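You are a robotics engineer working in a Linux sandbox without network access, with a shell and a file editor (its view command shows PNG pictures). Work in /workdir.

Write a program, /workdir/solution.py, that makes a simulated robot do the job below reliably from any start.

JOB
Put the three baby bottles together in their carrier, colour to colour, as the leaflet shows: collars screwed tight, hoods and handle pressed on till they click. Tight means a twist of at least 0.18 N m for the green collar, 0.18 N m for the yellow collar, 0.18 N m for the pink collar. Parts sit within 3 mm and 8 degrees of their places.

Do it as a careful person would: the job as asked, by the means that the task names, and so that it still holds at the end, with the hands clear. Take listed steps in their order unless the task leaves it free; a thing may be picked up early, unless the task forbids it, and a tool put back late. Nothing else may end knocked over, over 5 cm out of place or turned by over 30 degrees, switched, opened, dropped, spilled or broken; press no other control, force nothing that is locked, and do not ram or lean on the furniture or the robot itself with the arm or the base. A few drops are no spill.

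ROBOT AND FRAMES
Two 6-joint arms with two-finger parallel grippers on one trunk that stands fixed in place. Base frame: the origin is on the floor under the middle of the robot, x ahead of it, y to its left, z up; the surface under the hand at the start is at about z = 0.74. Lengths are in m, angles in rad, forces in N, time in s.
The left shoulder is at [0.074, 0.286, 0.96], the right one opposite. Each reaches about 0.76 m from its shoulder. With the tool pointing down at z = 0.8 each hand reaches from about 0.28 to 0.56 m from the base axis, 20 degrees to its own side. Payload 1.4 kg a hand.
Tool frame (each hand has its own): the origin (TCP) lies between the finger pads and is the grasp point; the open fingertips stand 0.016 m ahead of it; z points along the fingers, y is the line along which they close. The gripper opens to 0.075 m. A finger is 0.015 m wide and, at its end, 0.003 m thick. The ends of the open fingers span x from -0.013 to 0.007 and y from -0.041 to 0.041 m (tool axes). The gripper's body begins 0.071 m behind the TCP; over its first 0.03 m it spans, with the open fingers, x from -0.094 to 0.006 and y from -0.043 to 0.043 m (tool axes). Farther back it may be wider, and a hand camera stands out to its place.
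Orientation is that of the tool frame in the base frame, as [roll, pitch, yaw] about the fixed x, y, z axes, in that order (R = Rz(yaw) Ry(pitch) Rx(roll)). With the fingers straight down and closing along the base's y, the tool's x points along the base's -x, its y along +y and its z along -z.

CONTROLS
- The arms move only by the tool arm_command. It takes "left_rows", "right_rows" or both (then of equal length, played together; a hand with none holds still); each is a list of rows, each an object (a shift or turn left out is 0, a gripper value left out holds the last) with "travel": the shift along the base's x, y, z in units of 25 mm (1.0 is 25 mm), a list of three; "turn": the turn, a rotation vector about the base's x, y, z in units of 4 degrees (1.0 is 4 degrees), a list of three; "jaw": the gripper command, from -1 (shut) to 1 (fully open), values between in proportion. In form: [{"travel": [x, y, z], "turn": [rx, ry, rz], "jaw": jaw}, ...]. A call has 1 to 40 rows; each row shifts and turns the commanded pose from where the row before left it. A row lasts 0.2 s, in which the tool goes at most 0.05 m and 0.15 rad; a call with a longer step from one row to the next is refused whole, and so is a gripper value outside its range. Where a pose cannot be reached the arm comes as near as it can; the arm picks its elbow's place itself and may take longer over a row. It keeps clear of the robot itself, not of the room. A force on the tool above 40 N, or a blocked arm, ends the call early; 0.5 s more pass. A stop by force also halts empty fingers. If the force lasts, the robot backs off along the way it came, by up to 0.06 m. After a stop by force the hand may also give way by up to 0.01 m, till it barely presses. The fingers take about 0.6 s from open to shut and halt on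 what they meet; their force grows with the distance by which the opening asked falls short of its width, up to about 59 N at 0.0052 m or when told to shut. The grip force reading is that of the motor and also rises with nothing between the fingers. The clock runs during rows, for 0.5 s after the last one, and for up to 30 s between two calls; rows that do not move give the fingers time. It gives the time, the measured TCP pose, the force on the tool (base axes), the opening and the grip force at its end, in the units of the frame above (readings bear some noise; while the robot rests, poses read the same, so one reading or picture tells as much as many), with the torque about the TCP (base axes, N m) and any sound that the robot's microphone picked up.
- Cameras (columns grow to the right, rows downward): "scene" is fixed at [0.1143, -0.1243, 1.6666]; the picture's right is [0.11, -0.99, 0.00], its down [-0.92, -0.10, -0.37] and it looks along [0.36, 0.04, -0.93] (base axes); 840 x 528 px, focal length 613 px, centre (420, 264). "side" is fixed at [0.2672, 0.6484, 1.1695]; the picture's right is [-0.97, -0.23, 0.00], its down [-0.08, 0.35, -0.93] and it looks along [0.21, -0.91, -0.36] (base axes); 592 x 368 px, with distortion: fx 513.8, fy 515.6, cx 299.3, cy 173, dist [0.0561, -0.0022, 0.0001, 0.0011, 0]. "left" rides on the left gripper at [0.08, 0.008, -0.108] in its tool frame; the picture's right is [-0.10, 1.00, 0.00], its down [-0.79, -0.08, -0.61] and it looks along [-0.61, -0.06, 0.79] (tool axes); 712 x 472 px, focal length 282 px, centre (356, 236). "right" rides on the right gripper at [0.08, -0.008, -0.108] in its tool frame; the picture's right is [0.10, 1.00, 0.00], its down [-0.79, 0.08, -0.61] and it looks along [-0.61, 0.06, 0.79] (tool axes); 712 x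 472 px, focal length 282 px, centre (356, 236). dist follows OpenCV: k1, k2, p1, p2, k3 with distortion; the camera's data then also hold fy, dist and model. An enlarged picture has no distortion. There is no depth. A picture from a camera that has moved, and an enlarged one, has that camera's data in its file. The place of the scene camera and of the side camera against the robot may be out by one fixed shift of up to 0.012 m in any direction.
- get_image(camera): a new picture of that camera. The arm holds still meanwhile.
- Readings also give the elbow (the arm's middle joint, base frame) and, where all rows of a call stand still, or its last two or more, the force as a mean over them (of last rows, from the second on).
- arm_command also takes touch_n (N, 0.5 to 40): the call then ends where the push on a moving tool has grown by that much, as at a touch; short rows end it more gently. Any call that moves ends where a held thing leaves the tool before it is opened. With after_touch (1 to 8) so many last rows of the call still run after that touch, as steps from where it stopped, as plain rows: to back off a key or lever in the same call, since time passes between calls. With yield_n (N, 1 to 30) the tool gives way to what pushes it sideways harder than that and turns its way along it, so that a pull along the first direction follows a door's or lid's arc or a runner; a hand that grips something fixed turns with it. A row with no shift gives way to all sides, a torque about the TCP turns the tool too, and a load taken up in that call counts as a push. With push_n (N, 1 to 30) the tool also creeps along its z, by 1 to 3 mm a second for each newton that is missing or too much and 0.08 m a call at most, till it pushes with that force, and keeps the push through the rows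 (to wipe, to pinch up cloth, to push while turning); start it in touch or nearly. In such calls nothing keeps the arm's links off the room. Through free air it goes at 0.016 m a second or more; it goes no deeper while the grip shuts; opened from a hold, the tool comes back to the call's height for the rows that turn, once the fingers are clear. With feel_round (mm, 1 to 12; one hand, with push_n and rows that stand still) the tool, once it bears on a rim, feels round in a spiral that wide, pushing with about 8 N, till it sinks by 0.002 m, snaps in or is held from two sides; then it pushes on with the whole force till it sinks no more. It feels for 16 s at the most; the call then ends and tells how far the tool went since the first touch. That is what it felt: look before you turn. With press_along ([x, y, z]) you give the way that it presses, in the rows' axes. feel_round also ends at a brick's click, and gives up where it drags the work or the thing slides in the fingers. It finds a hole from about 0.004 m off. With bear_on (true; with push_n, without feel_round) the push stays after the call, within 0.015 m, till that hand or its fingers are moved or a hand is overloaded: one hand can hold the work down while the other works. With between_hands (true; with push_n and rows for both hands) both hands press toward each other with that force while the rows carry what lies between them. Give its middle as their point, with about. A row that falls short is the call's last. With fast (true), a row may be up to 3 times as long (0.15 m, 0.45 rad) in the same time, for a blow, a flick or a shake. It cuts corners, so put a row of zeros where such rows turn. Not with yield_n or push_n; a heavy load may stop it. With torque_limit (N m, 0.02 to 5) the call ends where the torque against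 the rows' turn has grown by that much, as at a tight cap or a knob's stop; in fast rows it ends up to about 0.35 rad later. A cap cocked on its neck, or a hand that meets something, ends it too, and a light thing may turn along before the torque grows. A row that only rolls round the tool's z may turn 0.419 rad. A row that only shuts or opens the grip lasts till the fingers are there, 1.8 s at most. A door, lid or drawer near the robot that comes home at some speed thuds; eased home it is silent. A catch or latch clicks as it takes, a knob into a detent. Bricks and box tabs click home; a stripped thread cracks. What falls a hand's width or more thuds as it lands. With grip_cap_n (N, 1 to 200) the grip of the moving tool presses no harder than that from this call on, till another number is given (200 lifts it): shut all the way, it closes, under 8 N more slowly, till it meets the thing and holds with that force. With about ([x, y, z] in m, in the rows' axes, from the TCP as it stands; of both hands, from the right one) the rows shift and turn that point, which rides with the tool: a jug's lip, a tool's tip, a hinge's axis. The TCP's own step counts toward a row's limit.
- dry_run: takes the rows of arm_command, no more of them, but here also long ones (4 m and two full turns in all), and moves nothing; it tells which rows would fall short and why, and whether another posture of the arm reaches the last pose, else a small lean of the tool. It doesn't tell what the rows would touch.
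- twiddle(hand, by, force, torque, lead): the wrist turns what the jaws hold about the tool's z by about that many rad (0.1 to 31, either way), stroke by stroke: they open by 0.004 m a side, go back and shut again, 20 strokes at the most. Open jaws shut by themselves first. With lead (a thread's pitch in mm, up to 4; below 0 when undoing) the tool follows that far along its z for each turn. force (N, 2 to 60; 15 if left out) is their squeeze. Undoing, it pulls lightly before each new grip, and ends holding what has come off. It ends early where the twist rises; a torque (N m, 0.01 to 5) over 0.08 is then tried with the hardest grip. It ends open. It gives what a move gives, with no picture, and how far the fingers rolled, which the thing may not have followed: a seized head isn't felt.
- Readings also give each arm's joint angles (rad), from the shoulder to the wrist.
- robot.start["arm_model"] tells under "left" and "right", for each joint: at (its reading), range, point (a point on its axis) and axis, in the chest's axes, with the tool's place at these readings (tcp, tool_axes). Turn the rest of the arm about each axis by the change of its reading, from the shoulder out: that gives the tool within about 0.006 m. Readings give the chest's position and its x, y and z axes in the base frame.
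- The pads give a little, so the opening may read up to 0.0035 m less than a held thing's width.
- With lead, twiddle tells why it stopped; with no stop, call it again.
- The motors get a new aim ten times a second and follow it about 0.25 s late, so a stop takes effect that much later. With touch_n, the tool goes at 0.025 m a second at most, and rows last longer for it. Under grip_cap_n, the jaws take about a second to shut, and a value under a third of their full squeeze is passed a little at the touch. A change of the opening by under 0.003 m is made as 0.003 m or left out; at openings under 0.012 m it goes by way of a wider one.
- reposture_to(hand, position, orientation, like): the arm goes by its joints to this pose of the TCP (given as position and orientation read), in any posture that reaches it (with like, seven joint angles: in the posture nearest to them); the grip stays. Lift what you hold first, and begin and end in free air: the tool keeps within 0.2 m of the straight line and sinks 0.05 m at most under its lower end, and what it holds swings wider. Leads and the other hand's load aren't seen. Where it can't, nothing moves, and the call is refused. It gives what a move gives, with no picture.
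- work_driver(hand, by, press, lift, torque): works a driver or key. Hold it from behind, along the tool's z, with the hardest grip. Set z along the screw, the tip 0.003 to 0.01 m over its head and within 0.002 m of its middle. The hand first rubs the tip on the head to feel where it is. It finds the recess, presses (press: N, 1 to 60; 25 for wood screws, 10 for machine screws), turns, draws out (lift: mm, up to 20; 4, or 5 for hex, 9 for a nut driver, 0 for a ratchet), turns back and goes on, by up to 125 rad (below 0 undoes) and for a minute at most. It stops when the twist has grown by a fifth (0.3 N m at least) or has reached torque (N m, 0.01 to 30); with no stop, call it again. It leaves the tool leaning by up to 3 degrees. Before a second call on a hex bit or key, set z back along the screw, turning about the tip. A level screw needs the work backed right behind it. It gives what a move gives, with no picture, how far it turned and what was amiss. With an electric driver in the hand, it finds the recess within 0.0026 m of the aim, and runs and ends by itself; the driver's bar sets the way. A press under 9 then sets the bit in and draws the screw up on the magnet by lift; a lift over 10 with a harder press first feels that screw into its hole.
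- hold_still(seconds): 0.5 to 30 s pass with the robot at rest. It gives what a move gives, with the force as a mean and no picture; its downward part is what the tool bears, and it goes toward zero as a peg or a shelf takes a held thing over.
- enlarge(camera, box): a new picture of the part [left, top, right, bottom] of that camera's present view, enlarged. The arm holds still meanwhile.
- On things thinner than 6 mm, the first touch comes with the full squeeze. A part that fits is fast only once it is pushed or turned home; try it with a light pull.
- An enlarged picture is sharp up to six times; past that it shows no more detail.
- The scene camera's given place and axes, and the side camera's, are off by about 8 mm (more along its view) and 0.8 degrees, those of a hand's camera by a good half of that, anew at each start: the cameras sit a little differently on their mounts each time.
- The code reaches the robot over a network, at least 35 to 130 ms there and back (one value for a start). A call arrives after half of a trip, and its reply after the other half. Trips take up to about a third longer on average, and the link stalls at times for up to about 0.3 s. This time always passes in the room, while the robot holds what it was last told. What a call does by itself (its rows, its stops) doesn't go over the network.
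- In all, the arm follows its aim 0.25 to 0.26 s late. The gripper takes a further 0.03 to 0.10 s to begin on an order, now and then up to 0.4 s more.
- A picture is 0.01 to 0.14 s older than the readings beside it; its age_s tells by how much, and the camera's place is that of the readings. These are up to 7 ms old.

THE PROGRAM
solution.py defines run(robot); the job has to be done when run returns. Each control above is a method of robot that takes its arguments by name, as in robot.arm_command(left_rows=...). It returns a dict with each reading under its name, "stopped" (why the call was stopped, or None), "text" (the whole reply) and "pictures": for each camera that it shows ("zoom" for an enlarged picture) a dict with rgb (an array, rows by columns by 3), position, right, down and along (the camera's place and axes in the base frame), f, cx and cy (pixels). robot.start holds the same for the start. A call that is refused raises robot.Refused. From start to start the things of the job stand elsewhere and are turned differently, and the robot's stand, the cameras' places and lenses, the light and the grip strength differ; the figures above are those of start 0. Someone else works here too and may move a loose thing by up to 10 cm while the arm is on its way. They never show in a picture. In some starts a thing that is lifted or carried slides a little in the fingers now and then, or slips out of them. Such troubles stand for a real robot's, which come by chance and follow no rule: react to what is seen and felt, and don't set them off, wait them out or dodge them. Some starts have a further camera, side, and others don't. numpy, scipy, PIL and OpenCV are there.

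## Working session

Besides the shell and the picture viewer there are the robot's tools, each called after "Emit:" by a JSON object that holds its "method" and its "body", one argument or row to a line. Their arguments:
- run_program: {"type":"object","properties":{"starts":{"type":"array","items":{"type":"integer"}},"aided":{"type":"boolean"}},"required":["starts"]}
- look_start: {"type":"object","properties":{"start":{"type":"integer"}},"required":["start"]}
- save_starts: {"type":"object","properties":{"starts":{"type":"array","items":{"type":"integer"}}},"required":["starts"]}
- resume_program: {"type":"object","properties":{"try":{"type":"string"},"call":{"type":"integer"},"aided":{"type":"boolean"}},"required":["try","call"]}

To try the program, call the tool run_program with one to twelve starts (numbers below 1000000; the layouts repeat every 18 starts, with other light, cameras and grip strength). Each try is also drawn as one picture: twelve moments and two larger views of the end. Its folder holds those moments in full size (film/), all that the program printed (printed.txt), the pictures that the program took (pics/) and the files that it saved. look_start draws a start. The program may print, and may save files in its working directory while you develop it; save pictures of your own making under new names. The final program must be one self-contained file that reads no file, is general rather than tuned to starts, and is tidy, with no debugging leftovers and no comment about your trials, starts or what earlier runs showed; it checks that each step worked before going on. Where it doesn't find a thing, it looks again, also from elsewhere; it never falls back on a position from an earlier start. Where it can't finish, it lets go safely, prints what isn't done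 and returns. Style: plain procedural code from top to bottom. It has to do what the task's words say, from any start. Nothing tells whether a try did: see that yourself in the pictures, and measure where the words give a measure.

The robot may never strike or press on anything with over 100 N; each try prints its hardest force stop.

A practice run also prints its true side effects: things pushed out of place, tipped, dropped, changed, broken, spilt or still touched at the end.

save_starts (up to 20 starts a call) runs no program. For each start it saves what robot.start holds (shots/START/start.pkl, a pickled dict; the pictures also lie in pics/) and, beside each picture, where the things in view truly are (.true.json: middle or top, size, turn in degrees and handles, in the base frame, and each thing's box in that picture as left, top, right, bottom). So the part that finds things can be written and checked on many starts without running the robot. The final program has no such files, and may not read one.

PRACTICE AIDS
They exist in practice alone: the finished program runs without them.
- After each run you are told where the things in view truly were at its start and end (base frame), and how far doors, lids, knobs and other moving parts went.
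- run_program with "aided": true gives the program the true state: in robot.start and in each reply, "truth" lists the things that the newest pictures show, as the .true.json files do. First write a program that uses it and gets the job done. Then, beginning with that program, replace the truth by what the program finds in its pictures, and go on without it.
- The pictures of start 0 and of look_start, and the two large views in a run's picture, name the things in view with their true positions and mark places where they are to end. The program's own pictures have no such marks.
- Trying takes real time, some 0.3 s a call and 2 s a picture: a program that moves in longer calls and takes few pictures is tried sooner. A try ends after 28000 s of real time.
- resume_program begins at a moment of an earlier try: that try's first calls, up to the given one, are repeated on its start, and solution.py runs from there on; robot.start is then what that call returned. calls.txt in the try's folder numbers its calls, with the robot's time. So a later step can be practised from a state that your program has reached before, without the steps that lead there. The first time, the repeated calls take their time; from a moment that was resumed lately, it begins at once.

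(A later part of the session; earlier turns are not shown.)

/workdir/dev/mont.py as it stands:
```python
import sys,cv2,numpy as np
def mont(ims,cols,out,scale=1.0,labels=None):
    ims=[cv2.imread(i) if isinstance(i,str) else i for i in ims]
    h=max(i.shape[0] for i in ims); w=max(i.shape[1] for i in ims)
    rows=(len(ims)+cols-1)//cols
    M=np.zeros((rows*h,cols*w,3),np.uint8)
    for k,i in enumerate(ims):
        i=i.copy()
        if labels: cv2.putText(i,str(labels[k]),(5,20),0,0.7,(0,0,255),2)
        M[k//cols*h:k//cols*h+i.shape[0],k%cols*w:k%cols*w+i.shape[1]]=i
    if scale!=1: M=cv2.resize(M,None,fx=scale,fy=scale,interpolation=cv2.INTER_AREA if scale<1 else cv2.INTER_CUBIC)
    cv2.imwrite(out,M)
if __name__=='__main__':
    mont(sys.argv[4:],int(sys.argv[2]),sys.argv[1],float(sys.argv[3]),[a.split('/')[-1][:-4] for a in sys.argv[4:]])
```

```bash
cd /workdir; ls; wc -l src/*.py dev/*.py; cat lg.sh m.sh; cat solution.py
```

```text
dev
lg.sh
m.sh
pics
runs
shots
solution.py
src
src_old
start0
view
   196 src/a_base.py
   192 src/b_shapes.py
   375 src/c_estimate.py
   111 src/d_motion.py
   105 src/e_room.py
   181 src/f_find.py
   189 src/g_plan.py
   194 src/h_hands.py
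   324 src/i_steps.py
    14 dev/an1.py
    14 dev/an2.py
    20 dev/an3.py
    21 dev/an4.py
    23 dev/an5.py
    39 dev/an6.py
    56 dev/bundle.py
    20 dev/fing.py
    57 dev/fing2.py
    39 dev/fitprof.py
    20 dev/handview.py
    43 dev/hooks.py
    54 dev/kin.py
    13 dev/lay.py
    14 dev/mont.py
    26 dev/mv.py
    15 dev/prof.py
    27 dev/rect.py
    41 dev/sim.py
    18 dev/sv.py
    12 dev/t_far.py
    17 dev/t_find.py
    13 dev/t_free.py
    12 dev/t_route.py
    62 dev/tools.py
   178 dev/vis.py
  2735 total
#!/bin/bash
# lg.sh run [from-call] [to-call] : log without picture lines
f=$(ls -d runs/$1* | head -1)/log.txt
awk -v a=${2:-0} -v b=${3:-99999} '{c=substr($2,2)+0; if(c>=a&&c<=b)print}' $f | grep -v -E "${SKIP:-^[0-9]+s c[0-9]+ t[0-9]+ +(\[v|tried|travel)}" | sed 's/np.float64//g; s/  */ /g' | cut -c1-${W:-170}
#!/bin/bash
# m.sh run cols scale n1 n2 ... : montage of debug pictures
r=$1; c=$2; s=$3; shift 3; f=""
for n in "$@"; do f="$f $(ls runs/$r/v$(printf %03d $n).jpg)"; done
python3 -c "
import sys; sys.path.insert(0,'dev')
from mont import mont
mont(sys.argv[1:],$c,'view/a.png',$s)" $f
import sys; sys.path.insert(0,'/workdir/dev')
import hooks, i_steps
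def run(robot): hooks.guarded(i_steps.run,robot)
```

```bash
cd /workdir; cat src/a_base.py src/b_shapes.py
```

```text
"""Assembles three baby bottles in their carrier with two arms and their cameras."""
import itertools

import cv2
import numpy as np
from scipy.linalg import expm
from scipy.spatial import ConvexHull, cKDTree
from scipy.spatial.transform import Rotation

MM = 0.001
DEG = np.pi / 180
TABLE = 0.74
UP = np.array([0.0, 0.0, 1.0])
HANDS = ('left', 'right')
SIDE = {'left': 1, 'right': -1}
OTHER = {'left': 'right', 'right': 'left'}

def dev(*a, **k): return job['dev'](*a, **k) if 'dev' in job else None  # DEV
job = {}  # the robot, its last reply, the parts and the running estimate of where everything is


# ---------------------------------------------------------------- geometry

def unit(v):
    return v / np.maximum(np.linalg.norm(v, axis=-1, keepdims=True), 1e-12)


def rot(vector):
    return Rotation.from_rotvec(vector).as_matrix()


def rotvec(R):
    return Rotation.from_matrix(R).as_rotvec()


def skew(v):
    return np.array([[0, -v[2], v[1]], [v[2], 0, -v[0]], [-v[1], v[0], 0]])


def pose(p, R=np.eye(3)):
    T = np.eye(4)
    T[:3, :3], T[:3, 3] = R, p
    return T


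def inverse(T):
    return pose(-T[:3, :3].T @ T[:3, 3], T[:3, :3].T)


def apply(T, points):
    return points @ T[:3, :3].T + T[:3, 3]


def spread(poses, points):
    """The points as each of many poses carries them."""
    return points @ poses[:, :3, :3].transpose(0, 2, 1) + poses[:, None, :3, 3]


def raised(T, height):
    return pose(UP * height) @ T


def level(angle):
    """The level direction with this heading."""
    return np.array([np.cos(angle), np.sin(angle), 0.0])


def turn_onto(a, b):
    """The shortest turn that takes the direction a to b."""
    axis = np.cross(a, b) + [1e-9, 0, 0]
    return rot(unit(axis) * np.arctan2(np.linalg.norm(axis), a @ b))


def turn_about(point, turn):
    R = rot(turn)
    return pose(point - R @ point, R)


def screw(twist):
    """The motion that a twist (shift, turn) makes."""
    M = np.zeros((4, 4))
    M[:3, :3], M[:3, 3] = skew(twist[3:]), twist[:3]
    return expm(M)


def adjoint(T):
    """Carries twists from the frame T to the frame that T is given in."""
    A = np.zeros((6, 6))
    A[:3, :3] = A[3:, 3:] = T[:3, :3]
    A[:3, 3:] = skew(T[:3, 3]) @ T[:3, :3]
    return A


def leaning(yaw, tilt):
    """Tool axes with the fingers leaning from straight down towards the heading yaw."""
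    return rot(UP * yaw) @ rot([0, -tilt, 0]) @ np.diag([-1.0, 1.0, -1.0])


def between(A, B, shares):
    """Poses on the straight way from A to B."""
    poses = np.tile(np.eye(4), (len(shares), 1, 1))
    poses[:, :3, 3] = A[:3, 3] + np.outer(shares, B[:3, 3] - A[:3, 3])
    poses[:, :3, :3] = rot(np.outer(shares, rotvec(B[:3, :3] @ A[:3, :3].T))) @ A[:3, :3]
    return poses


def line(A, B, shift, turn):
    """Poses from A (left out) to B in steps no longer than shift and turn."""
    size = max(np.linalg.norm(B[:3, 3] - A[:3, 3]) / shift, np.linalg.norm(rotvec(B[:3, :3] @ A[:3, :3].T)) / turn)
    count = int(size) + 1
    return between(A, B, np.arange(1, count + 1) / count)


# ---------------------------------------------------------------- the arms

UPPER_ARM, FOREARM, ELBOW_BEND = 0.264, 0.2522, 0.2402
JOINT_LOW = np.array([-2.5, -1.536, 0.24, -1.536, -1.536, -2.059])
JOINT_HIGH = np.array([2.5, 2.059, 3.054, 1.536, 1.536, 2.059])


def arm_base(hand):
    return np.array([0.06, 0.3 * SIDE[hand], 0.96])


def heading(hand, point):
    x, y = (point - arm_base(hand))[:2]
    return np.arctan2(y, x)


def posture(hand, T):
    """Joint places, axes and angles for one or many tool poses, and the slack to the nearest limit."""
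    x, z, tcp = T[..., :3, 0], T[..., :3, 2], T[..., :3, 3]
    base = arm_base(hand) + 0 * tcp
    wrist = tcp - 0.1664 * z - 0.0438 * x
    out = unit((wrist - base) * [1, 1, 0])
    across = np.cross(UP, out)
    sideways = (z * across).sum(-1)
    ahead = unit(z - sideways[..., None] * across)
    under = np.cross(across, ahead)
    shoulder, knuckle = base + 0.02 * out, wrist - 0.074 * ahead
    span = knuckle - shoulder
    length = np.linalg.norm(span, axis=-1)
    bend = np.arccos(np.clip((length ** 2 - UPPER_ARM ** 2 - FOREARM ** 2) / (2 * UPPER_ARM * FOREARM), -1, 1))
    lean = np.arctan2((span * out).sum(-1), span[..., 2]) - np.arctan2(FOREARM * np.sin(bend), UPPER_ARM + FOREARM * np.cos(bend))
    elbow = shoulder + UPPER_ARM * (np.sin(lean)[..., None] * out + np.cos(lean)[..., None] * UP)
    pitch = np.arctan2(-ahead[..., 2], (ahead * out).sum(-1)) - (lean + bend + ELBOW_BEND - np.pi / 2)
    roll = np.arctan2((np.cross(under, x) * z).sum(-1), (under * x).sum(-1))
    angles = np.stack([np.arctan2(out[..., 1], out[..., 0]), lean, bend + ELBOW_BEND, pitch, np.arcsin(sideways), roll], -1)
    slack = np.minimum(np.minimum(angles - JOINT_LOW, JOINT_HIGH - angles).min(-1) * 0.15, UPPER_ARM + FOREARM - length)
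    return {'hand': hand, 'points': np.stack([base, shoulder, elbow, knuckle, wrist, wrist], -2), 'angles': angles,
            'slack': slack, 'axes': np.stack([UP + 0 * tcp, across, across, across, -under, z], -2)}


def tool_at(hand, angles):
    """The tool pose for one or many sets of joint angles."""
    swing, lean, elbow, pitch, sideways, roll = np.moveaxis(angles, -1, 0)[..., None]
    out = np.cos(swing) * [1, 0, 0] + np.sin(swing) * [0, 1, 0]
    across = np.cos(swing) * [0, 1, 0] - np.sin(swing) * [1, 0, 0]
    upper, fore, ahead, under = (np.sin(slope) * out + np.cos(slope) * UP for slope in
                                 (lean, lean + elbow - ELBOW_BEND, lean + elbow + pitch, lean + elbow + pitch + np.pi / 2))
    z = np.cos(sideways) * ahead + np.sin(sideways) * across
    y = np.cos(sideways) * across - np.sin(sideways) * ahead
    x, y = np.cos(roll) * under + np.sin(roll) * y, np.cos(roll) * y - np.sin(roll) * under
    tcp = arm_base(hand) + 0.02 * out + UPPER_ARM * upper + FOREARM * fore + 0.074 * ahead + 0.1664 * z + 0.0438 * x
    T = np.zeros(angles.shape[:-1] + (4, 4))
    T[..., :3, :], T[..., 3, 3] = np.stack([x, y, z, tcp], -1), 1
    return T


def joint_twists(arm):
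    return np.c_[np.cross(arm['points'], arm['axes']), arm['axes']]


def turned_by(arm, angles, T):
    """The tool pose T after each joint has turned on by the given angle."""
    before, after = tool_at(arm['hand'], np.array([arm['angles'], arm['angles'] + angles]))
    return after @ inverse(before) @ T


def gravity_load(arm):
    """Rough torque of the arm's own weight on each joint."""
    P, A = arm['points'], arm['axes']
    masses = ((1.0, (P[1] + P[2]) / 2, 2), (1.0, (P[2] + P[3]) / 2, 3), (0.5, P[4], 4), (1.0, P[5] + 0.025 * A[5], 6))
    load = np.zeros(6)
    for mass, centre, joints in masses:
        load[:joints] += (np.cross(centre - P, -9.8 * mass * UP) * A).sum(1)[:joints]
    return load


def read_pose(hand):
    reply = job['reply']
    return pose(reply[hand + '_position'], Rotation.from_euler('xyz', reply[hand + '_orientation']).as_matrix())


def opening(hand):
    return job['reply'][hand + '_width']
from a_base import *
# ---------------------------------------------------------------- the parts' shapes

# (radius, height) in mm, from the middle of the underside round the outside to the top or to the rim of the bore
PROFILES = {
    'bottle': [(0, 0), (21, 0), (23.3, 1.1), (24.1, 3.5), (24.1, 86.3), (23.2, 90.8), (21.2, 93.8), (18.6, 97.5), (17.6, 100),
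               (17.6, 112), (14.1, 112)],
    'vent': [(0, 0), (13.1, 0), (13.8, 0.7), (13.8, 11), (17.3, 11), (17.3, 13), (8.3, 13), (8.3, 16.2), (7.5, 17), (3, 17)],
    'teat': [(0, 0), (17.2, 0), (17.2, 2.6), (11.8, 2.6), (11.8, 8.1), (10.6, 14.5), (4.9, 24.6), (4.9, 28), (5.5, 31),
             (4.8, 34), (0, 36)],
    'collar': [(0, 0), (22.2, 0), (22.2, 10), (19.8, 10), (19.8, 17.4), (19.2, 18), (12, 18)],
    'hood': [(0, 0), (22.4, 0), (22.5, 12.2), (16, 43), (0, 43)],
    'handle': [(0, 0), (15.1, 0), (15.1, 2), (9.4, 18.2), (7.1, 18.2), (7.1, 150), (15, 161), (15, 170), (11.5, 175), (0, 175)],
    'ring': [(0, 0), (27.6, 0), (27.6, 19.6), (27.2, 20), (26, 20)],
    'peg': [(0, 0), (5.6, 0), (5.6, 16.8), (4.4, 18), (0, 18)],
}
SOFT_WIDTHS = {'teat': 22.8 * MM, 'bottle': 48.2 * MM, 'hood': 44.9 * MM}   # these go oval in a grip
BULGE = [0.5]
COLOURS = ('green', 'yellow', 'pink')
PLATE = 7 * MM
RING_AT = {colour: np.array([x * MM, -19.8 * MM, PLATE]) for colour, x in zip(COLOURS, (-76, 0, 76))}
PEG_AT = np.array([0, 35.2 * MM, PLATE])
# hue in degrees and saturation, under white light
TINTS = {'green': (137, 0.52), 'yellow': (46.5, 0.75), 'pink': (335, 0.54), 'blue': (217, 0.63), 'amber': (37, 0.48),
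         'pale green': (139, 0.28), 'pale yellow': (52, 0.48), 'pale pink': (333, 0.26)}


def make_shape(profile):
    points = np.array(profile, float) * MM
    steps = np.diff(points, axis=0)
    normals = unit(np.c_[steps[:, 1], -steps[:, 0]])
    if points[-1, 0] > 0:
        normals = np.r_[normals, [[-1.0, 0.0]]]
    heights = np.linspace(0, points[:, 1].max(), 400)
    radii = np.zeros_like(heights)
    for i in np.flatnonzero(steps[:, 1] > 0):
        span = (heights >= points[i, 1]) & (heights <= points[i + 1, 1])
        radii[span] = np.maximum(radii[span], np.interp(heights[span], points[i:i + 2, 1], points[i:i + 2, 0]))
    return {'points': points, 'normals': normals, 'heights': heights, 'radii': radii, 'height': heights[-1], 'radius': radii.max(),
            'bulk': np.maximum.accumulate(radii[::-1])[::-1]}


SHAPES = {kind: make_shape(profile) for kind, profile in PROFILES.items()}


def covers(shape, foot, axis, points, eye, margin, behind=False):
    """Which points the part hides from the eye or, with behind, which points have the part as their backdrop."""
    ray = unit(eye - points) * (-1 if behind else 1)
    offset = points - foot
    z0, dz = offset @ axis, ray @ axis
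    flat0, flat = offset - np.outer(z0, axis), ray - np.outer(dz, axis)
    a, b, c = np.maximum((flat * flat).sum(1), 1e-9), (flat0 * flat).sum(1), (flat0 * flat0).sum(1)
    root = np.sqrt(np.maximum(b * b - a * (c - (shape['radius'] + max(margin, 0)) ** 2), 0))
    dz = np.where(abs(dz) < 1e-6, 1e-6, dz)
    ends = np.sort([-z0 / dz, (shape['height'] - z0) / dz], axis=0)
    enter = np.maximum(np.maximum((-b - root) / a, ends[0]), 0.5 * MM)
    leave = np.minimum(np.minimum((-b + root) / a, ends[1]), np.inf if behind else np.linalg.norm(eye - points, axis=1))
    hit = np.zeros(len(points), bool)
    k = np.flatnonzero(leave > enter)
    if len(k):
        t = enter[k, None] + (leave - enter)[k, None] * np.linspace(0.01, 0.99, 40)
        radius = np.sqrt(np.maximum(a[k, None] * t * t + 2 * b[k, None] * t + c[k, None], 0))
        hit[k] = (radius < np.interp(z0[k, None] + t * dz[k, None], shape['heights'], shape['radii']) + margin).any(1)
    return hit


def outline(shape, foot, axis, eye, gap):
    """Points on the outline that the eye sees, the way along it, the way out of the part, and which lie on the bore."""
    rise = (eye - foot) @ axis
    near = eye - foot - rise * axis + 1e-7
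    distance, near = np.linalg.norm(near), unit(near)
    side = np.cross(axis, near)
    P, N = shape['points'], shape['normals']
    rows = []
    for i in range(1, len(N)):
        if N[i - 1, 0] * N[i, 1] <= N[i - 1, 1] * N[i, 0]:
            continue
        (r, z), bore = P[i], i == len(P) - 1
        angle = np.linspace(0, 2 * np.pi, max(12, int(2 * np.pi * r / gap)), endpoint=False)
        below, above = (n[0] * (distance * np.cos(angle) - r) + n[1] * (rise - z) > 0 for n in N[i - 1:i + 1])
        angle = angle[below if bore else below != above]
        out = np.outer(np.cos(angle), near) + np.outer(np.sin(angle), side)
        n = N[i - 1] + N[i]
        rows.append(np.c_[foot + z * axis + r * out, np.cross(axis, out), -out if bore else n[0] * out + n[1] * axis, 0 * angle + bore])
    for i in range(len(P) - 1):
        if abs(N[i, 0]) < 1e-6:
            continue
        cosine = (N[i, 0] * P[i, 0] - N[i, 1] * (rise - P[i, 1])) / (N[i, 0] * distance)
        step = P[i + 1] - P[i]
        count = int(np.linalg.norm(step) / gap + 0.5)
        if abs(cosine) >= 1 or not count:
            continue
        spots = P[i] + np.outer((np.arange(count) + 0.5) / count, step)
        for sign in (-1, 1):
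            out = cosine * near + sign * np.sqrt(1 - cosine ** 2) * side
            ways = np.r_[unit(step[0] * out + step[1] * axis), N[i, 0] * out + N[i, 1] * axis, 0]
            rows.append(np.c_[foot + spots @ np.array([out, axis]), np.tile(ways, (count, 1))])
    rows = np.concatenate(rows)
    points, outward, bore = rows[:, :3], unit(rows[:, 6:9]), rows[:, 9] > 0
    keep = ~covers(shape, foot, axis, points, eye, -0.2 * MM)
    keep &= bore | ~covers(shape, foot, axis, points + 0.6 * MM * outward, eye, -0.2 * MM, behind=True)
    return {'points': points[keep], 'along': rows[keep, 3:6], 'outward': outward[keep], 'bore': bore[keep]}


def only(edge, keep):
    return {name: values[keep] for name, values in edge.items()}


# ---------------------------------------------------------------- pictures

def project(view, points):
    """Pixel places and depths of points."""
    local = (points - view['T'][:3, 3]) @ view['T'][:3, :3]
    return view['centre'] + view['f'] * local[..., :2] / np.maximum(local[..., 2:], MM), local[..., 2]


def in_picture(view, pixels, depth, border=2):
    size = np.array(view['rgb'].shape[1::-1])
    return (depth > 0.02) & ((pixels > border) & (pixels < size - 1 - border)).all(-1)


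def ramp(values, low, high):
    return np.clip((values - low) / (high - low), 0, 1)


def likeness(rgb, tint):
    """How well each pixel fits a tint, from 0 to 1."""
    hsv = cv2.cvtColor(np.ascontiguousarray(rgb, np.float32), cv2.COLOR_RGB2HSV)
    hue, saturation, value = hsv[..., 0], hsv[..., 1], hsv[..., 2]
    if tint == 'black':
        return ramp(value, 0.4, 0.3)
    if tint == 'white':
        return ramp(saturation, 0.2, 0.1) * ramp(value, 0.25, 0.4)
    middle, usual = TINTS[tint]
    off = (hue - middle) * np.float32(DEG)
    along, across = saturation * np.cos(off) / usual, saturation * abs(np.sin(off))
    return ramp(along, 0.5, 0.72) * ramp(along, 1.75, 1.4) * ramp(across, 0.11, 0.055) * ramp(value, 0.08, 0.16)


def white_of(rgb):
    """The colour that white things have in a picture of the table."""
    rgb = rgb[::4, ::4].astype(np.float32) / 255
    hsv = cv2.cvtColor(rgb, cv2.COLOR_RGB2HSV)
    usable = (hsv[..., 1] < 0.35) & (hsv[..., 2] < 0.98)
    bright = rgb[usable & (hsv[..., 2] >= np.percentile(hsv[..., 2][usable], 65))]
    return np.median(bright / bright.mean(1, keepdims=True), axis=0)


def sample(image, pixels):
    """The image's values at pixel places of any shape."""
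    flat = pixels.reshape(len(pixels), -1, 2).astype(np.float32)
    values = cv2.remap(image, flat[..., 0], flat[..., 1], cv2.INTER_LINEAR, borderMode=cv2.BORDER_REPLICATE)
    return values.reshape(pixels.shape[:-1] + image.shape[2:])


def edge_normals(view, edge):
    """Pixel places of outline points and the way out of the part in the picture."""
    pixels = project(view, edge['points'])[0]
    normals = unit(project(view, edge['points'] + 1e-4 * edge['along'])[0] - pixels)[:, ::-1] * [1, -1]
    outward = project(view, edge['points'] + 1e-4 * edge['outward'])[0] - pixels
    return pixels, normals * np.where((outward * normals).sum(1) < 0, -1, 1)[:, None]


def match_edges(view, edge, colour, reach):
    """Seeks the part's border within reach pixels of each outline point: where it lies along the normal, and how surely."""
    pixels, normals = edge_normals(view, edge)
    steps = np.arange(-int(reach) - 4, int(reach) + 5.0)
    strips = (pixels[:, None, None] + steps[:, None, None] * normals[:, None, None]
              + np.array([-1.0, 0, 1])[:, None] * (normals[:, ::-1] * [1, -1])[:, None, None])
    rgb = sample(view['rgb'], strips).mean(2)
    like = likeness(rgb, colour)
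    change = np.linalg.norm(rgb[:, 2:] - rgb[:, :-2], axis=2)
    middle, offsets = change[:, 3:-3], steps[4:-4]
    inside, outside = np.maximum(like[:, 2:-6], like[:, 1:-7]), np.minimum(like[:, 6:-2], like[:, 7:-1])
    inside = np.maximum(inside, 0.4 * ramp(rgb[:, 1:-7].max(2), 0.25, 0.15))   # in deep shade the tint can't be told
    score = ((middle >= change[:, 2:-4]) & (middle > change[:, 4:-2])) * np.minimum(middle / 0.12, 1) * (0.1 + inside)
    score *= np.where(edge['bore'][:, None], 1, 1 - 0.7 * outside) * (0.7 + 0.3 * np.minimum(middle / 0.4, 1))
    score *= np.exp(-0.5 * (offsets / (0.8 * reach)) ** 2)
    rows, best = np.arange(len(pixels)), score.argmax(1)
    a, b, c = change[rows, best + 2], change[rows, best + 3], change[rows, best + 4]
    found = offsets[best] + np.clip(0.5 * (a - c) / np.minimum(a - 2 * b + c, -1e-6), -0.5, 0.5)
    sure = score[rows, best]
    return {'points': edge['points'], 'normals': normals, 'goal': (pixels * normals).sum(1) + found,
            'weight': (sure > 0.15) * np.minimum(1.5 * sure, 1)}


def misfit(view, points, match):
    """By how many pixels each point misses its border, and how a twist of the part changes that."""
    pixels, depth = project(view, points)
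    normals = match['normals']
    slope = np.c_[normals * view['f'], -((pixels - view['centre']) * normals).sum(1)] / depth[:, None] @ view['T'][:3, :3].T
    return match['goal'] - (pixels * normals).sum(1), np.c_[slope, np.cross(points, slope)]
```

```bash
cd /workdir; cat src/c_estimate.py src/d_motion.py
```

```text
from b_shapes import *
# ---------------------------------------------------------------- the running estimate
# One Kalman filter holds the errors of both arms, of the cameras' mounts and of every part's pose.

JITTER = np.array([4, 3, 3, 4, 4, 4]) * 1e-3
ARM_ERRORS = np.r_[0.015, 0.03, 0.03, 0.05, 0.03, 0.03,      # joint offsets
                   0, 0.002, 0.004, 0.015, 0.015, 0,         # sag for each N m of load
                   JITTER,                                   # play, which changes as a joint moves
                   0.012, 0.012, 0.012, 0.015, 0.015, 0]     # place and lean of the arm's base
MOUNT_ERRORS = {'scene': [0.008, 0.008, 0.014, 0.012, 0.012, 0.012], 'left': [0.004, 0.004, 0.006, 0.005, 0.005, 0.005]}
MOUNT_ERRORS['right'] = MOUNT_ERRORS['left']

# a finger in mm: tool x, distance from its inner face, tool z
FINGER_OUTSIDE = np.array([(6.5, 0, 16.5), (6.5, 2.7, 16.5), (6.5, 7.5, -10.4), (6.5, 20.8, -42)]) * MM
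FINGER_INSIDE = np.array([(-4.6, 0, 16), (-13, 0, 8), (-26, 0.5, -8), (-40, 1.9, -20)]) * MM
# its cross-sections: tool z, x of the back edge, thickness
FINGER_SLICES = np.array([(16.5, -5, 2.7), (8, -13, 4.3), (-10.4, -29, 7.5), (-48, -80, 23.5), (-62, -94, 23.5)]) * MM


def new_slot(sigmas):
    """Adds unknowns to the estimate and gives their place in it."""
    size, count = len(job['x']), len(sigmas)
    job['x'], job['P'] = np.pad(job['x'], (0, count)), np.pad(job['P'], (0, count))
    job['P'][size:, size:] = np.diag(np.square(sigmas))
    return slice(size, size + count)


def camera_pose(picture):
    axes = np.array([picture['right'], picture['down'], picture['along']]).T
    return pose(picture['position'], Rotation.from_matrix(axes).as_matrix())


def start_estimate():
    job.update(x=np.zeros(0), P=np.zeros((0, 0)), parts=[], mount={})
    job['arm slot'] = {hand: new_slot(ARM_ERRORS) for hand in HANDS}
    job['mount slot'] = {camera: new_slot(sigmas) for camera, sigmas in MOUNT_ERRORS.items()}
    for camera in MOUNT_ERRORS:
        picture = job['robot'].get_image(camera=camera)['pictures'][camera]
        carrier = read_pose(camera) if camera in HANDS else np.eye(4)
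        job['mount'][camera] = {'T': inverse(carrier) @ camera_pose(picture), 'f': picture['f'], 'white': white_of(picture['rgb']),
                                'centre': np.array([picture['cx'], picture['cy']]), 'size': np.array(picture['rgb'].shape[1::-1])}


def hand_frame(hand, reading=None):
    """The true tool pose for a reading, and how it depends on the unknowns. With no hand, the base frame."""
    J = np.zeros((6, len(job['x'])))
    if hand not in HANDS:
        return np.eye(4), J
    reading = read_pose(hand) if reading is None else reading
    arm, slot = posture(hand, reading), job['arm slot'][hand]
    joints = np.c_[np.eye(6), np.diag(gravity_load(arm)), np.eye(6)]
    base = adjoint(pose(arm_base(hand)))
    errors = job['x'][slot]
    J[:, slot] = np.c_[joint_twists(arm).T @ joints, base]
    return screw(base @ errors[18:]) @ turned_by(arm, joints @ errors[:18], reading), J


def tool_pose(hand):
    return hand_frame(hand)[0]


def reading_for(hand, T):
    """What the arm reads when its tool truly is at T."""
    reading = T
    for _ in range(3):
        reading = reading @ inverse(hand_frame(hand, reading)[0]) @ T
    return reading


def all_frames():
    return {holder: hand_frame(holder) for holder in HANDS + (None,)}


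def riding(frame, local, slot):
    """Pose and dependence on the unknowns of something that rides on a frame."""
    T, J = frame[0] @ local @ screw(job['x'][slot]), frame[1].copy()
    J[:, slot] += adjoint(T)
    return T, J


def part_frame(part, frames=None):
    return riding(frames[part['holder']] if frames else hand_frame(part['holder']), part['local'], part['slot'])


def part_pose(part):
    return part_frame(part)[0]


def camera_frame(camera, frames=None):
    frame = frames[camera if camera in HANDS else None] if frames else hand_frame(camera)
    return riding(frame, job['mount'][camera]['T'], job['mount slot'][camera])


def add_part(kind, colour, T, sigmas, holder=None):
    """A new part; its pieces are (shape, colour, foot in the part's frame)."""
    if kind == 'carrier':
        pieces = [('ring', tint, foot) for tint, foot in RING_AT.items()] + [('peg', 'white', PEG_AT)]
    else:
        pieces = [(kind, 'pale ' + colour if kind in ('bottle', 'hood') else colour, np.zeros(3))] if kind in SHAPES else []
    return {'slot': new_slot(sigmas), 'kind': kind, 'colour': colour, 'name': f'{colour} {kind}', 'pieces': pieces,
            'holder': holder, 'local': T, 'loose': True, 'seen': 0, 'fit': 0.0}


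def loosen(part, sigmas):
    """Allows for the part having shifted and turned along its own axes."""
    job['P'][part['slot'], part['slot']] += np.diag(np.square(sigmas))


def put_at(part, T, sigmas):
    """Forgets what was known of a part's pose and takes it to be at T."""
    slot = part['slot']
    job['x'][slot] = job['P'][slot] = job['P'][:, slot] = 0
    part.update(holder=None, local=T)
    loosen(part, sigmas)


def pass_to(part, holder):
    """From now on the part rides on this hand or, with None, stays where it is."""
    T, J = part_frame(part)
    carrier, carrier_J = hand_frame(holder)
    change = np.eye(len(job['x']))
    change[part['slot']] = adjoint(inverse(T)) @ (J - carrier_J)
    job['P'] = change @ job['P'] @ change.T
    job['x'][part['slot']] = 0
    part.update(holder=holder, local=inverse(carrier) @ T)


def measure(J, miss, sigmas):
    """Takes in that J times the unknowns' errors equals miss."""
    gain = np.linalg.solve(J @ job['P'] @ J.T + np.diag(np.square(sigmas)), J @ job['P']).T
    job['x'] = job['x'] + gain @ miss
    job['P'] = job['P'] - gain @ J @ job['P']
    job['P'] = (job['P'] + job['P'].T) / 2


def stands_at(part, height):
    """Takes in that a part stands upright with its foot at this height."""
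    T, J = part_frame(part)
    measure((adjoint(pose(-T[:3, 3])) @ J)[2:5], np.r_[height - T[2, 3], np.cross(T[:3, 2], UP)[:2]], [0.2 * MM, 0.002, 0.002])


def joints_moved(hand, angles):
    """Forgets the play of each joint as far as it has turned."""
    kept = np.exp(-np.sqrt(abs(angles) / 0.3))
    index = job['arm slot'][hand].start + 12 + np.arange(6)
    job['x'][index] *= kept
    job['P'][index] *= kept[:, None]
    job['P'][:, index] *= kept
    job['P'][index, index] += JITTER ** 2 * (1 - kept ** 2)


# ---------------------------------------------------------------- fitting the estimate to a picture

def slab_corners(i):
    return np.array([(x, y, z) for z, back, thick in FINGER_SLICES[i:i + 2] for x in (back, 6.5 * MM) for y in (0, thick)])


FINGER_HULLS = [ConvexHull(slab_corners(i)).equations for i in range(len(FINGER_SLICES) - 1)]
PALM_HULL = ConvexHull([(x, y, z) for x in (-0.094, 0.009) for y in (-0.048, 0.048) for z in (-0.056, -0.1)]).equations


def hull_covers(hull, points, eye):
    at_eye, at_point = hull[:, :3] @ eye + hull[:, 3] - 0.6 * MM, points @ hull[:, :3].T + hull[:, 3] - 0.6 * MM
    crossing = at_eye / np.where(abs(at_eye - at_point) < 1e-9, 1e-9, at_eye - at_point)
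    enter = np.where(at_eye > 0, np.where(at_point > 0, 2, crossing), 0).max(1)
    return enter < np.where((at_eye <= 0) & (at_point > 0), crossing, 1).min(1)


def hands_cover(frames, points, eye):
    """Which points the grippers hide from the eye."""
    hidden = np.zeros(len(points), bool)
    for hand in HANDS:
        local = apply(inverse(frames[hand][0]), np.r_[[eye], points])
        hidden |= hull_covers(PALM_HULL, local[1:], local[0])
        for sign in (-1, 1):
            finger = local * [1, sign, 1] - [0, opening(hand) / 2, 0]
            for hull in FINGER_HULLS:
                hidden |= hull_covers(hull, finger[1:], finger[0])
    return hidden


def finger_outline(hand):
    rows = []
    for sign in (-1, 1):
        for corners, outward, counts in ((FINGER_OUTSIDE, [0, sign, 1], (3, 14, 16)), (FINGER_INSIDE, [-0.3, -sign, 0], (4, 8, 6))):
            corners = (corners + [0, opening(hand) / 2, 0]) * [1, sign, 1]
            for start, end, count in zip(corners, corners[1:], counts):
                points = np.linspace(start, end, count + 2)[1:-1]
                rows.append(np.c_[points, np.tile(np.r_[unit(end - start), outward], (count, 1))])
    rows = np.concatenate(rows)
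    return {'points': rows[:, :3], 'along': rows[:, 3:6], 'outward': rows[:, 6:], 'bore': np.zeros(len(rows), bool)}


def moved(edge, T):
    return dict(edge, points=apply(T, edge['points']), along=edge['along'] @ T[:3, :3].T, outward=edge['outward'] @ T[:3, :3].T)


def solids(frames):
    """Every piece of every part as (part, shape, colour, foot, axis)."""
    found = []
    for part in job['parts']:
        T = part_frame(part, frames)[0]
        found += [(part, SHAPES[shape], colour, apply(T, foot), T[:3, 2]) for shape, colour, foot in part['pieces']]
    return found


def visible_edges(view, part, frames, pieces, border=2):
    """The outlines of a part's pieces that the camera should see, as (colour, outline in the part's frame)."""
    if part['kind'] == 'fingers':
        return [('black', finger_outline(part['holder']))]
    T, eye = part_frame(part, frames)[0], view['T'][:3, 3]
    edges = []
    for name, colour, foot in part['pieces']:
        shape, foot, axis = SHAPES[name], apply(T, foot), T[:3, 2]
        middle = foot + axis * shape['height'] / 2
        pixel, depth = project(view, middle)
        size = np.hypot(shape['radius'], shape['height'] / 2)
        if not in_picture(view, pixel, depth, border - 1.5 * view['f'] * size / max(depth, 0.02)):
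            continue
        edge = outline(shape, foot, axis, eye, max(0.8 * MM, 3 * depth / view['f']))
        if part['holder'] and name in SOFT_WIDTHS and len(part['pieces']) == 1:
            across = frames[part['holder']][0][:3, 1]
            squash = max(0, 1 - (opening(part['holder']) + 0.7 * MM) / SOFT_WIDTHS[name])
            for way, change in ((across, -squash), (np.cross(axis, across), BULGE[0] * squash)):
                edge['points'] += change * np.outer((edge['points'] - foot) @ way, way)
        edge = only(edge, in_picture(view, *project(view, edge['points']), border))
        for _, other, _, other_foot, other_axis in pieces:
            off = other_foot + other_axis * other['height'] / 2 - middle
            close = np.linalg.norm(np.cross(off, unit(eye - middle))) < size + np.hypot(other['radius'], other['height'] / 2)
            if close and len(edge['points']) and not (other is shape and np.allclose(other_foot, foot)):
                edge = only(edge, ~covers(other, other_foot, other_axis, edge['points'], eye, 0.2 * MM))
        edge = only(edge, ~hands_cover(frames, edge['points'], eye))
        if len(edge['points']) >= 4:
            edges.append((colour, moved(edge, inverse(T))))
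    return edges


def colour_map(view, colour):
    if colour not in view:
        view[colour] = likeness(view['rgb'], colour)
    return view[colour]


def rough_fit(view, parts):
    """Shifts the parts' outlines over the picture, as far as their places are in doubt, till they cover their colours."""
    frames = all_frames()
    view['T'], camera_J = camera_frame(view['camera'], frames)
    pieces = solids(frames)
    edges = [visible_edges(view, part, frames, pieces, -20) for part in parts]
    shown = [(part, edge) for part, edge in zip(parts, edges) if edge]
    for group in [[pair for pair in shown if pair[0]['holder'] is None]] + [[pair] for pair in shown]:
        outlines, slopes = [], []
        for part, edge in group:
            T, J = part_frame(part, frames)
            outlines += [(colour, moved(each, T)) for colour, each in edge]
            middle = outlines[-1][1]['points'].mean(0)
            slopes.append(misfit(view, np.array([middle, middle]), {'normals': np.eye(2), 'goal': 0})[1] @ (J - camera_J))
        if not group:
            continue
        slope = np.mean(slopes, axis=0)
        doubt = slope @ job['P'] @ slope.T
        radius = min(3.5 * np.sqrt(np.linalg.eigvalsh(doubt)[1]), 150)
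        if radius < 10:
            continue
        grid = np.linspace(-radius, radius, 31)
        shifts, depth = np.stack(np.meshgrid(grid, grid), -1).reshape(-1, 2), max(2, radius / 15)
        score, count = np.zeros(len(shifts)), 0
        for colour, edge in outlines:
            pixels, normals = (values[::2, None] for values in edge_normals(view, edge))
            inside, outside = (sample(colour_map(view, colour), pixels + sign * depth * normals + shifts) for sign in (-1, 1))
            score, count = score + (inside * (1 - outside)).sum(0), count + len(pixels)
        score = score / count - 0.012 * (shifts @ np.linalg.inv(doubt + 4 * np.eye(2)) * shifts).sum(1)
        if score.max() > 0.25 and count >= 10:
            measure(slope, shifts[score.argmax()], [1 + depth] * 2)
            frames = all_frames()
            view['T'], camera_J = camera_frame(view['camera'], frames)


def model_error(view, T):
    """How far one picture can mislead about a part's pose, as a twist's covariance."""
    ray = T[:3, 3] - view['T'][:3, 3]
    distance, ray = np.linalg.norm(ray), unit(ray)
    error = np.diag([(0.1 * MM + 0.15 * distance / view['f']) ** 2] * 3 + [0.004 ** 2] * 3)
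    error[:3, :3] += np.outer(ray, ray) * (0.005 * distance) ** 2
    A = adjoint(pose(T[:3, 3]))
    return A @ error @ A.T


def fine_fit(view, parts, x0, reaches):
    """Draws the outlines onto the picture's edges. Gives the new covariance and notes how well each part fits."""
    P, count = job['P'], len(parts)
    blocks = [slice(6 * i, 6 * i + 6) for i in range(count)]
    slack = np.zeros(6 * count)
    frames = all_frames()
    view['T'], camera_J = camera_frame(view['camera'], frames)
    for number, reach in enumerate(reaches):
        if number % 2 == 0:
            pieces = solids(frames)
            edges = [visible_edges(view, part, frames, pieces) for part in parts]
        matches = []
        for part, block, edge in zip(parts, blocks, edges):
            T = screw(slack[block]) @ part_frame(part, frames)[0]
            matches.append([dict(match_edges(view, moved(each, T), colour, reach), points=each['points']) for colour, each in edge])
        for spread in reach * np.array([0.5, 0.3, 0.2]):
            M, H, S = np.zeros((6 * count, len(x0))), np.zeros((6 * count, 6 * count)), np.zeros((6 * count, 6 * count))
            pull = np.zeros(6 * count)
            for part, block, found in zip(parts, blocks, matches):
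                T, J = part_frame(part, frames)
                M[block], S[block, block] = J - camera_J, model_error(view, T)
                tolerance = 1 + 0.2 * MM * view['f'] / np.linalg.norm(T[:3, 3] - view['T'][:3, 3])
                scale = max(spread, 0.6 * tolerance)
                part['seen'] = good = 0
                for match in found:
                    miss, slope = misfit(view, apply(screw(slack[block]) @ T, match['points']), match)
                    weight = match['weight'] / (1 + (miss / scale) ** 2) ** 2 / (2 * scale) ** 2
                    H[block, block] += slope.T @ (slope * weight[:, None])
                    pull[block] += slope.T @ (weight * miss)
                    part['seen'] += len(miss)
                    good += ((abs(miss) < tolerance) & (match['weight'] > 0.3)).sum()
                part['fit'] = good / max(part['seen'], 1)
            system = np.eye(6 * count) + H @ (M @ P @ M.T + S)
            share = np.linalg.solve(system, pull + H @ (M @ (job['x'] - x0) + slack))
            job['x'], slack = x0 + P @ M.T @ share, S @ share
            frames = all_frames()
            view['T'], camera_J = camera_frame(view['camera'], frames)
    P = P - P @ M.T @ np.linalg.solve(system, H @ M @ P)
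    return (P + P.T) / 2


def observe(view, parts, rough=True):
    """Updates the estimate from a picture; parts that don't fit it are left out."""
    x0, P0 = job['x'].copy(), job['P']
    for part in parts:
        part.update(seen=0, fit=0.0)
    if rough:
        rough_fit(view, parts)
    job['P'] = P0
    frames = all_frames()
    pieces, view['T'] = solids(frames), camera_frame(view['camera'], frames)[0]
    parts = [part for part in parts if visible_edges(view, part, frames, pieces)]
    reaches = (12, 8, 5, 3) if rough else (5, 3)
    while parts:
        P = fine_fit(view, parts, x0, reaches)
        fitting = [part for part in parts if part['fit'] > 0.5 and part['seen'] >= 12]
        if len(fitting) == len(parts):
            job['P'] = P
            return
        parts, reaches = fitting, (4,)
    job['x'] = x0


def take_picture(camera, box=None):
    """A picture, or an enlarged part of it."""
    if box is None:
        picture = job['robot'].get_image(camera=camera)['pictures'][camera]
    else:
        picture = job['robot'].enlarge(camera=camera, box=np.ravel(box).tolist())['pictures']['zoom']
    return {'camera': camera, 'T': camera_frame(camera)[0], 'f': picture['f'], 'centre': np.array([picture['cx'], picture['cy']]) - 0.5,
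            'rgb': (picture['rgb'] / (255 * job['mount'][camera]['white'])).astype(np.float32)}


def close_up(camera, middle, reach):
    """A picture that shows all within reach of a point, as large as it can."""
    mount = job['mount'][camera]
    pixel, depth = project(dict(mount, T=camera_frame(camera)[0]), middle)
    half = mount['size'] / 2 * np.clip(2 * mount['f'] * reach / max(depth, 0.02) / mount['size'][1], 1 / 6, 1)
    centre = np.clip(pixel, half, mount['size'] - half)
    return take_picture(camera, [centre - half, centre + half])


def sharp_picture(camera):
    """The camera's whole view, put together from four enlarged quarters."""
    width, height = job['mount'][camera]['size'] / 2
    tiles = [[take_picture(camera, [x, y, x + width, y + height]) for x in (0, width)] for y in (0, height)]
    return dict(tiles[0][0], rgb=np.vstack([np.hstack([tile['rgb'] for tile in row]) for row in tiles]))
from c_estimate import *
# ---------------------------------------------------------------- moving a hand

STIFFNESS = np.array([80.0, 80, 80, 10, 10, 10])       # N m for each radian that a joint trails its command
STICTION = np.array([3, 13, 8, 8, 7, 6]) * 1e-3        # how far it trails before it moves


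def trail(hand):
    """By how much each joint trails its command."""
    return posture(hand, job['aim'][hand])['angles'] - posture(hand, read_pose(hand))['angles']


def take_reply(reply):
    """Keeps the estimate and the commanded poses in step with what a call has done."""
    before = {hand: posture(hand, read_pose(hand))['angles'] for hand in HANDS}
    job['reply'] = reply
    for hand in HANDS:
        joints_moved(hand, posture(hand, read_pose(hand))['angles'] - before[hand])
    job['clicks'] += str(reply.get('heard', '')).count('click')
    if reply['stopped'] or 'heard' in reply or 'short' in reply['text']: dev('REPLY', reply['stopped'], reply.get('heard'), [l[:150] for l in reply['text'].splitlines() if 'short' in l])  # DEV
    return reply['stopped'] or ('out of reach' if 'out of reach' in reply['text'] else None)


def rows_through(hand, aims):
    """Rows that take the command through these poses, in the whole steps that the arm counts in."""
    rows = []
    for aim in aims:
        for goal in line(job['aim'][hand], aim, 0.0495, 0.148):
            T = job['aim'][hand]
            shift, turn = np.round(goal[:3, 3] - T[:3, 3], 4), np.round(rotvec(goal[:3, :3] @ T[:3, :3].T), 3)
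            job['aim'][hand] = pose(T[:3, 3] + shift, rot(turn) @ T[:3, :3])
            rows.append({'travel': (shift / 0.025).tolist(), 'turn': (turn / (4 * DEG)).tolist()})
    return rows


def command(hand, aims, jaw=None, **options):
    """Sends the hand's command through these poses. Gives why it was stopped, or None."""
    rows = rows_through(hand, aims)
    if jaw is not None:
        rows[0]['jaw'] = jaw
    for first in range(0, len(rows), 40):
        stopped = take_reply(job['robot'].arm_command(**{hand + '_rows': rows[first:first + 40]}, **options))
        if stopped:
            job['aim'][hand] = read_pose(hand)
            return stopped
    return None


def move(hand, goals, step=0.03, push=None, **options):
    """Goes through true tool poses in straight lines, leading each joint by as much as it will trail.
    With push, a twist's counterpart (force, torque about the origin), the hand bears on what it meets."""
    path = [read_pose(hand)]
    for goal in goals:
        path += list(line(path[-1], reading_for(hand, goal), step, min(0.135, 4 * step)))
    arms = [posture(hand, T) for T in path]
    lead = np.clip(trail(hand) - job['droop'][hand] - job['bearing'][hand], -STICTION, STICTION)
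    aims = []
    for before, arm, T in zip(arms, arms[1:], path[1:]):
        turn = arm['angles'] - before['angles']
        lead = np.clip(lead + np.sign(turn) * np.maximum(abs(turn) - 0.0008, 0) * STICTION / 0.004, -STICTION, STICTION)
        bearing = np.zeros(6) if push is None else joint_twists(arm) @ push / STIFFNESS
        aims.append(turned_by(arm, job['droop'][hand] + lead + bearing, T))
    stopped = command(hand, aims, **options)
    job['bearing'][hand] = bearing * (not stopped)
    if push is None and not stopped:
        lag = trail(hand) - job['droop'][hand]
        job['droop'][hand] = np.clip(job['droop'][hand] + lag - np.clip(lag, -STICTION, STICTION), -0.03, 0.03)
    return stopped


def pressing(point, force, torque=0.0):
    """A push straight down through a point, with a torque about the upright."""
    return np.r_[-force * UP, np.cross(point, -force * UP) + torque * UP]


def settle(hand, goal, tolerance, tries=6):
    """Corrects the tool's place in free air till it is within tolerance of the goal."""
    for _ in range(tries):
        T = tool_pose(hand)
        miss = (goal[:3, 3] - T[:3, 3]) * [1, 1, 0.7]
        if np.linalg.norm(miss) < tolerance and np.linalg.norm(rotvec(goal[:3, :3] @ T[:3, :3].T)) < 0.02:
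            return True
        move(hand, [goal], 0.01)
    return False


def jaw_for(width):
    return float(np.clip(width / 0.0375 - 1, -1, 1))


def set_jaws(hand, width, **options):
    return command(hand, [job['aim'][hand]], jaw_for(width), **options)


def start_job(robot):
    job.update(robot=robot, reply=robot.start, clicks=0)
    job['aim'] = {hand: read_pose(hand) for hand in HANDS}
    job['droop'] = {hand: np.zeros(6) for hand in HANDS}
    job['bearing'] = {hand: np.zeros(6) for hand in HANDS}
    start_estimate()


def creep(hand, goal):
    """Comes down onto the goal with the four big joints all sliding, which is how they stop most evenly."""
    arm = posture(hand, read_pose(hand))
    way = np.sign(posture(hand, raised(read_pose(hand), 0.01))['angles'] - arm['angles'])
    back = np.r_[1, way[1:4], 0, 0] * [0.006, 0.018, 0.02, 0.02, 0, 0]
    want = posture(hand, reading_for(hand, goal))['angles']  # DEV
    move(hand, [turned_by(arm, back, goal), turned_by(arm, back / 3, goal), turned_by(arm, back / 6, goal), goal], 0.003)
    dev('  creep', hand, np.round(want, 2).tolist(), 'miss', np.round((posture(hand, read_pose(hand))['angles'] - want) * 1e3, 1).tolist(), 'trail', np.round(trail(hand) * 1e3, 1).tolist(), quiet=True)  # DEV
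    job['droop'][hand] += 0.4 * abs(np.sign(back)) * (trail(hand) - job['droop'][hand] + np.sign(back) * STICTION)
```

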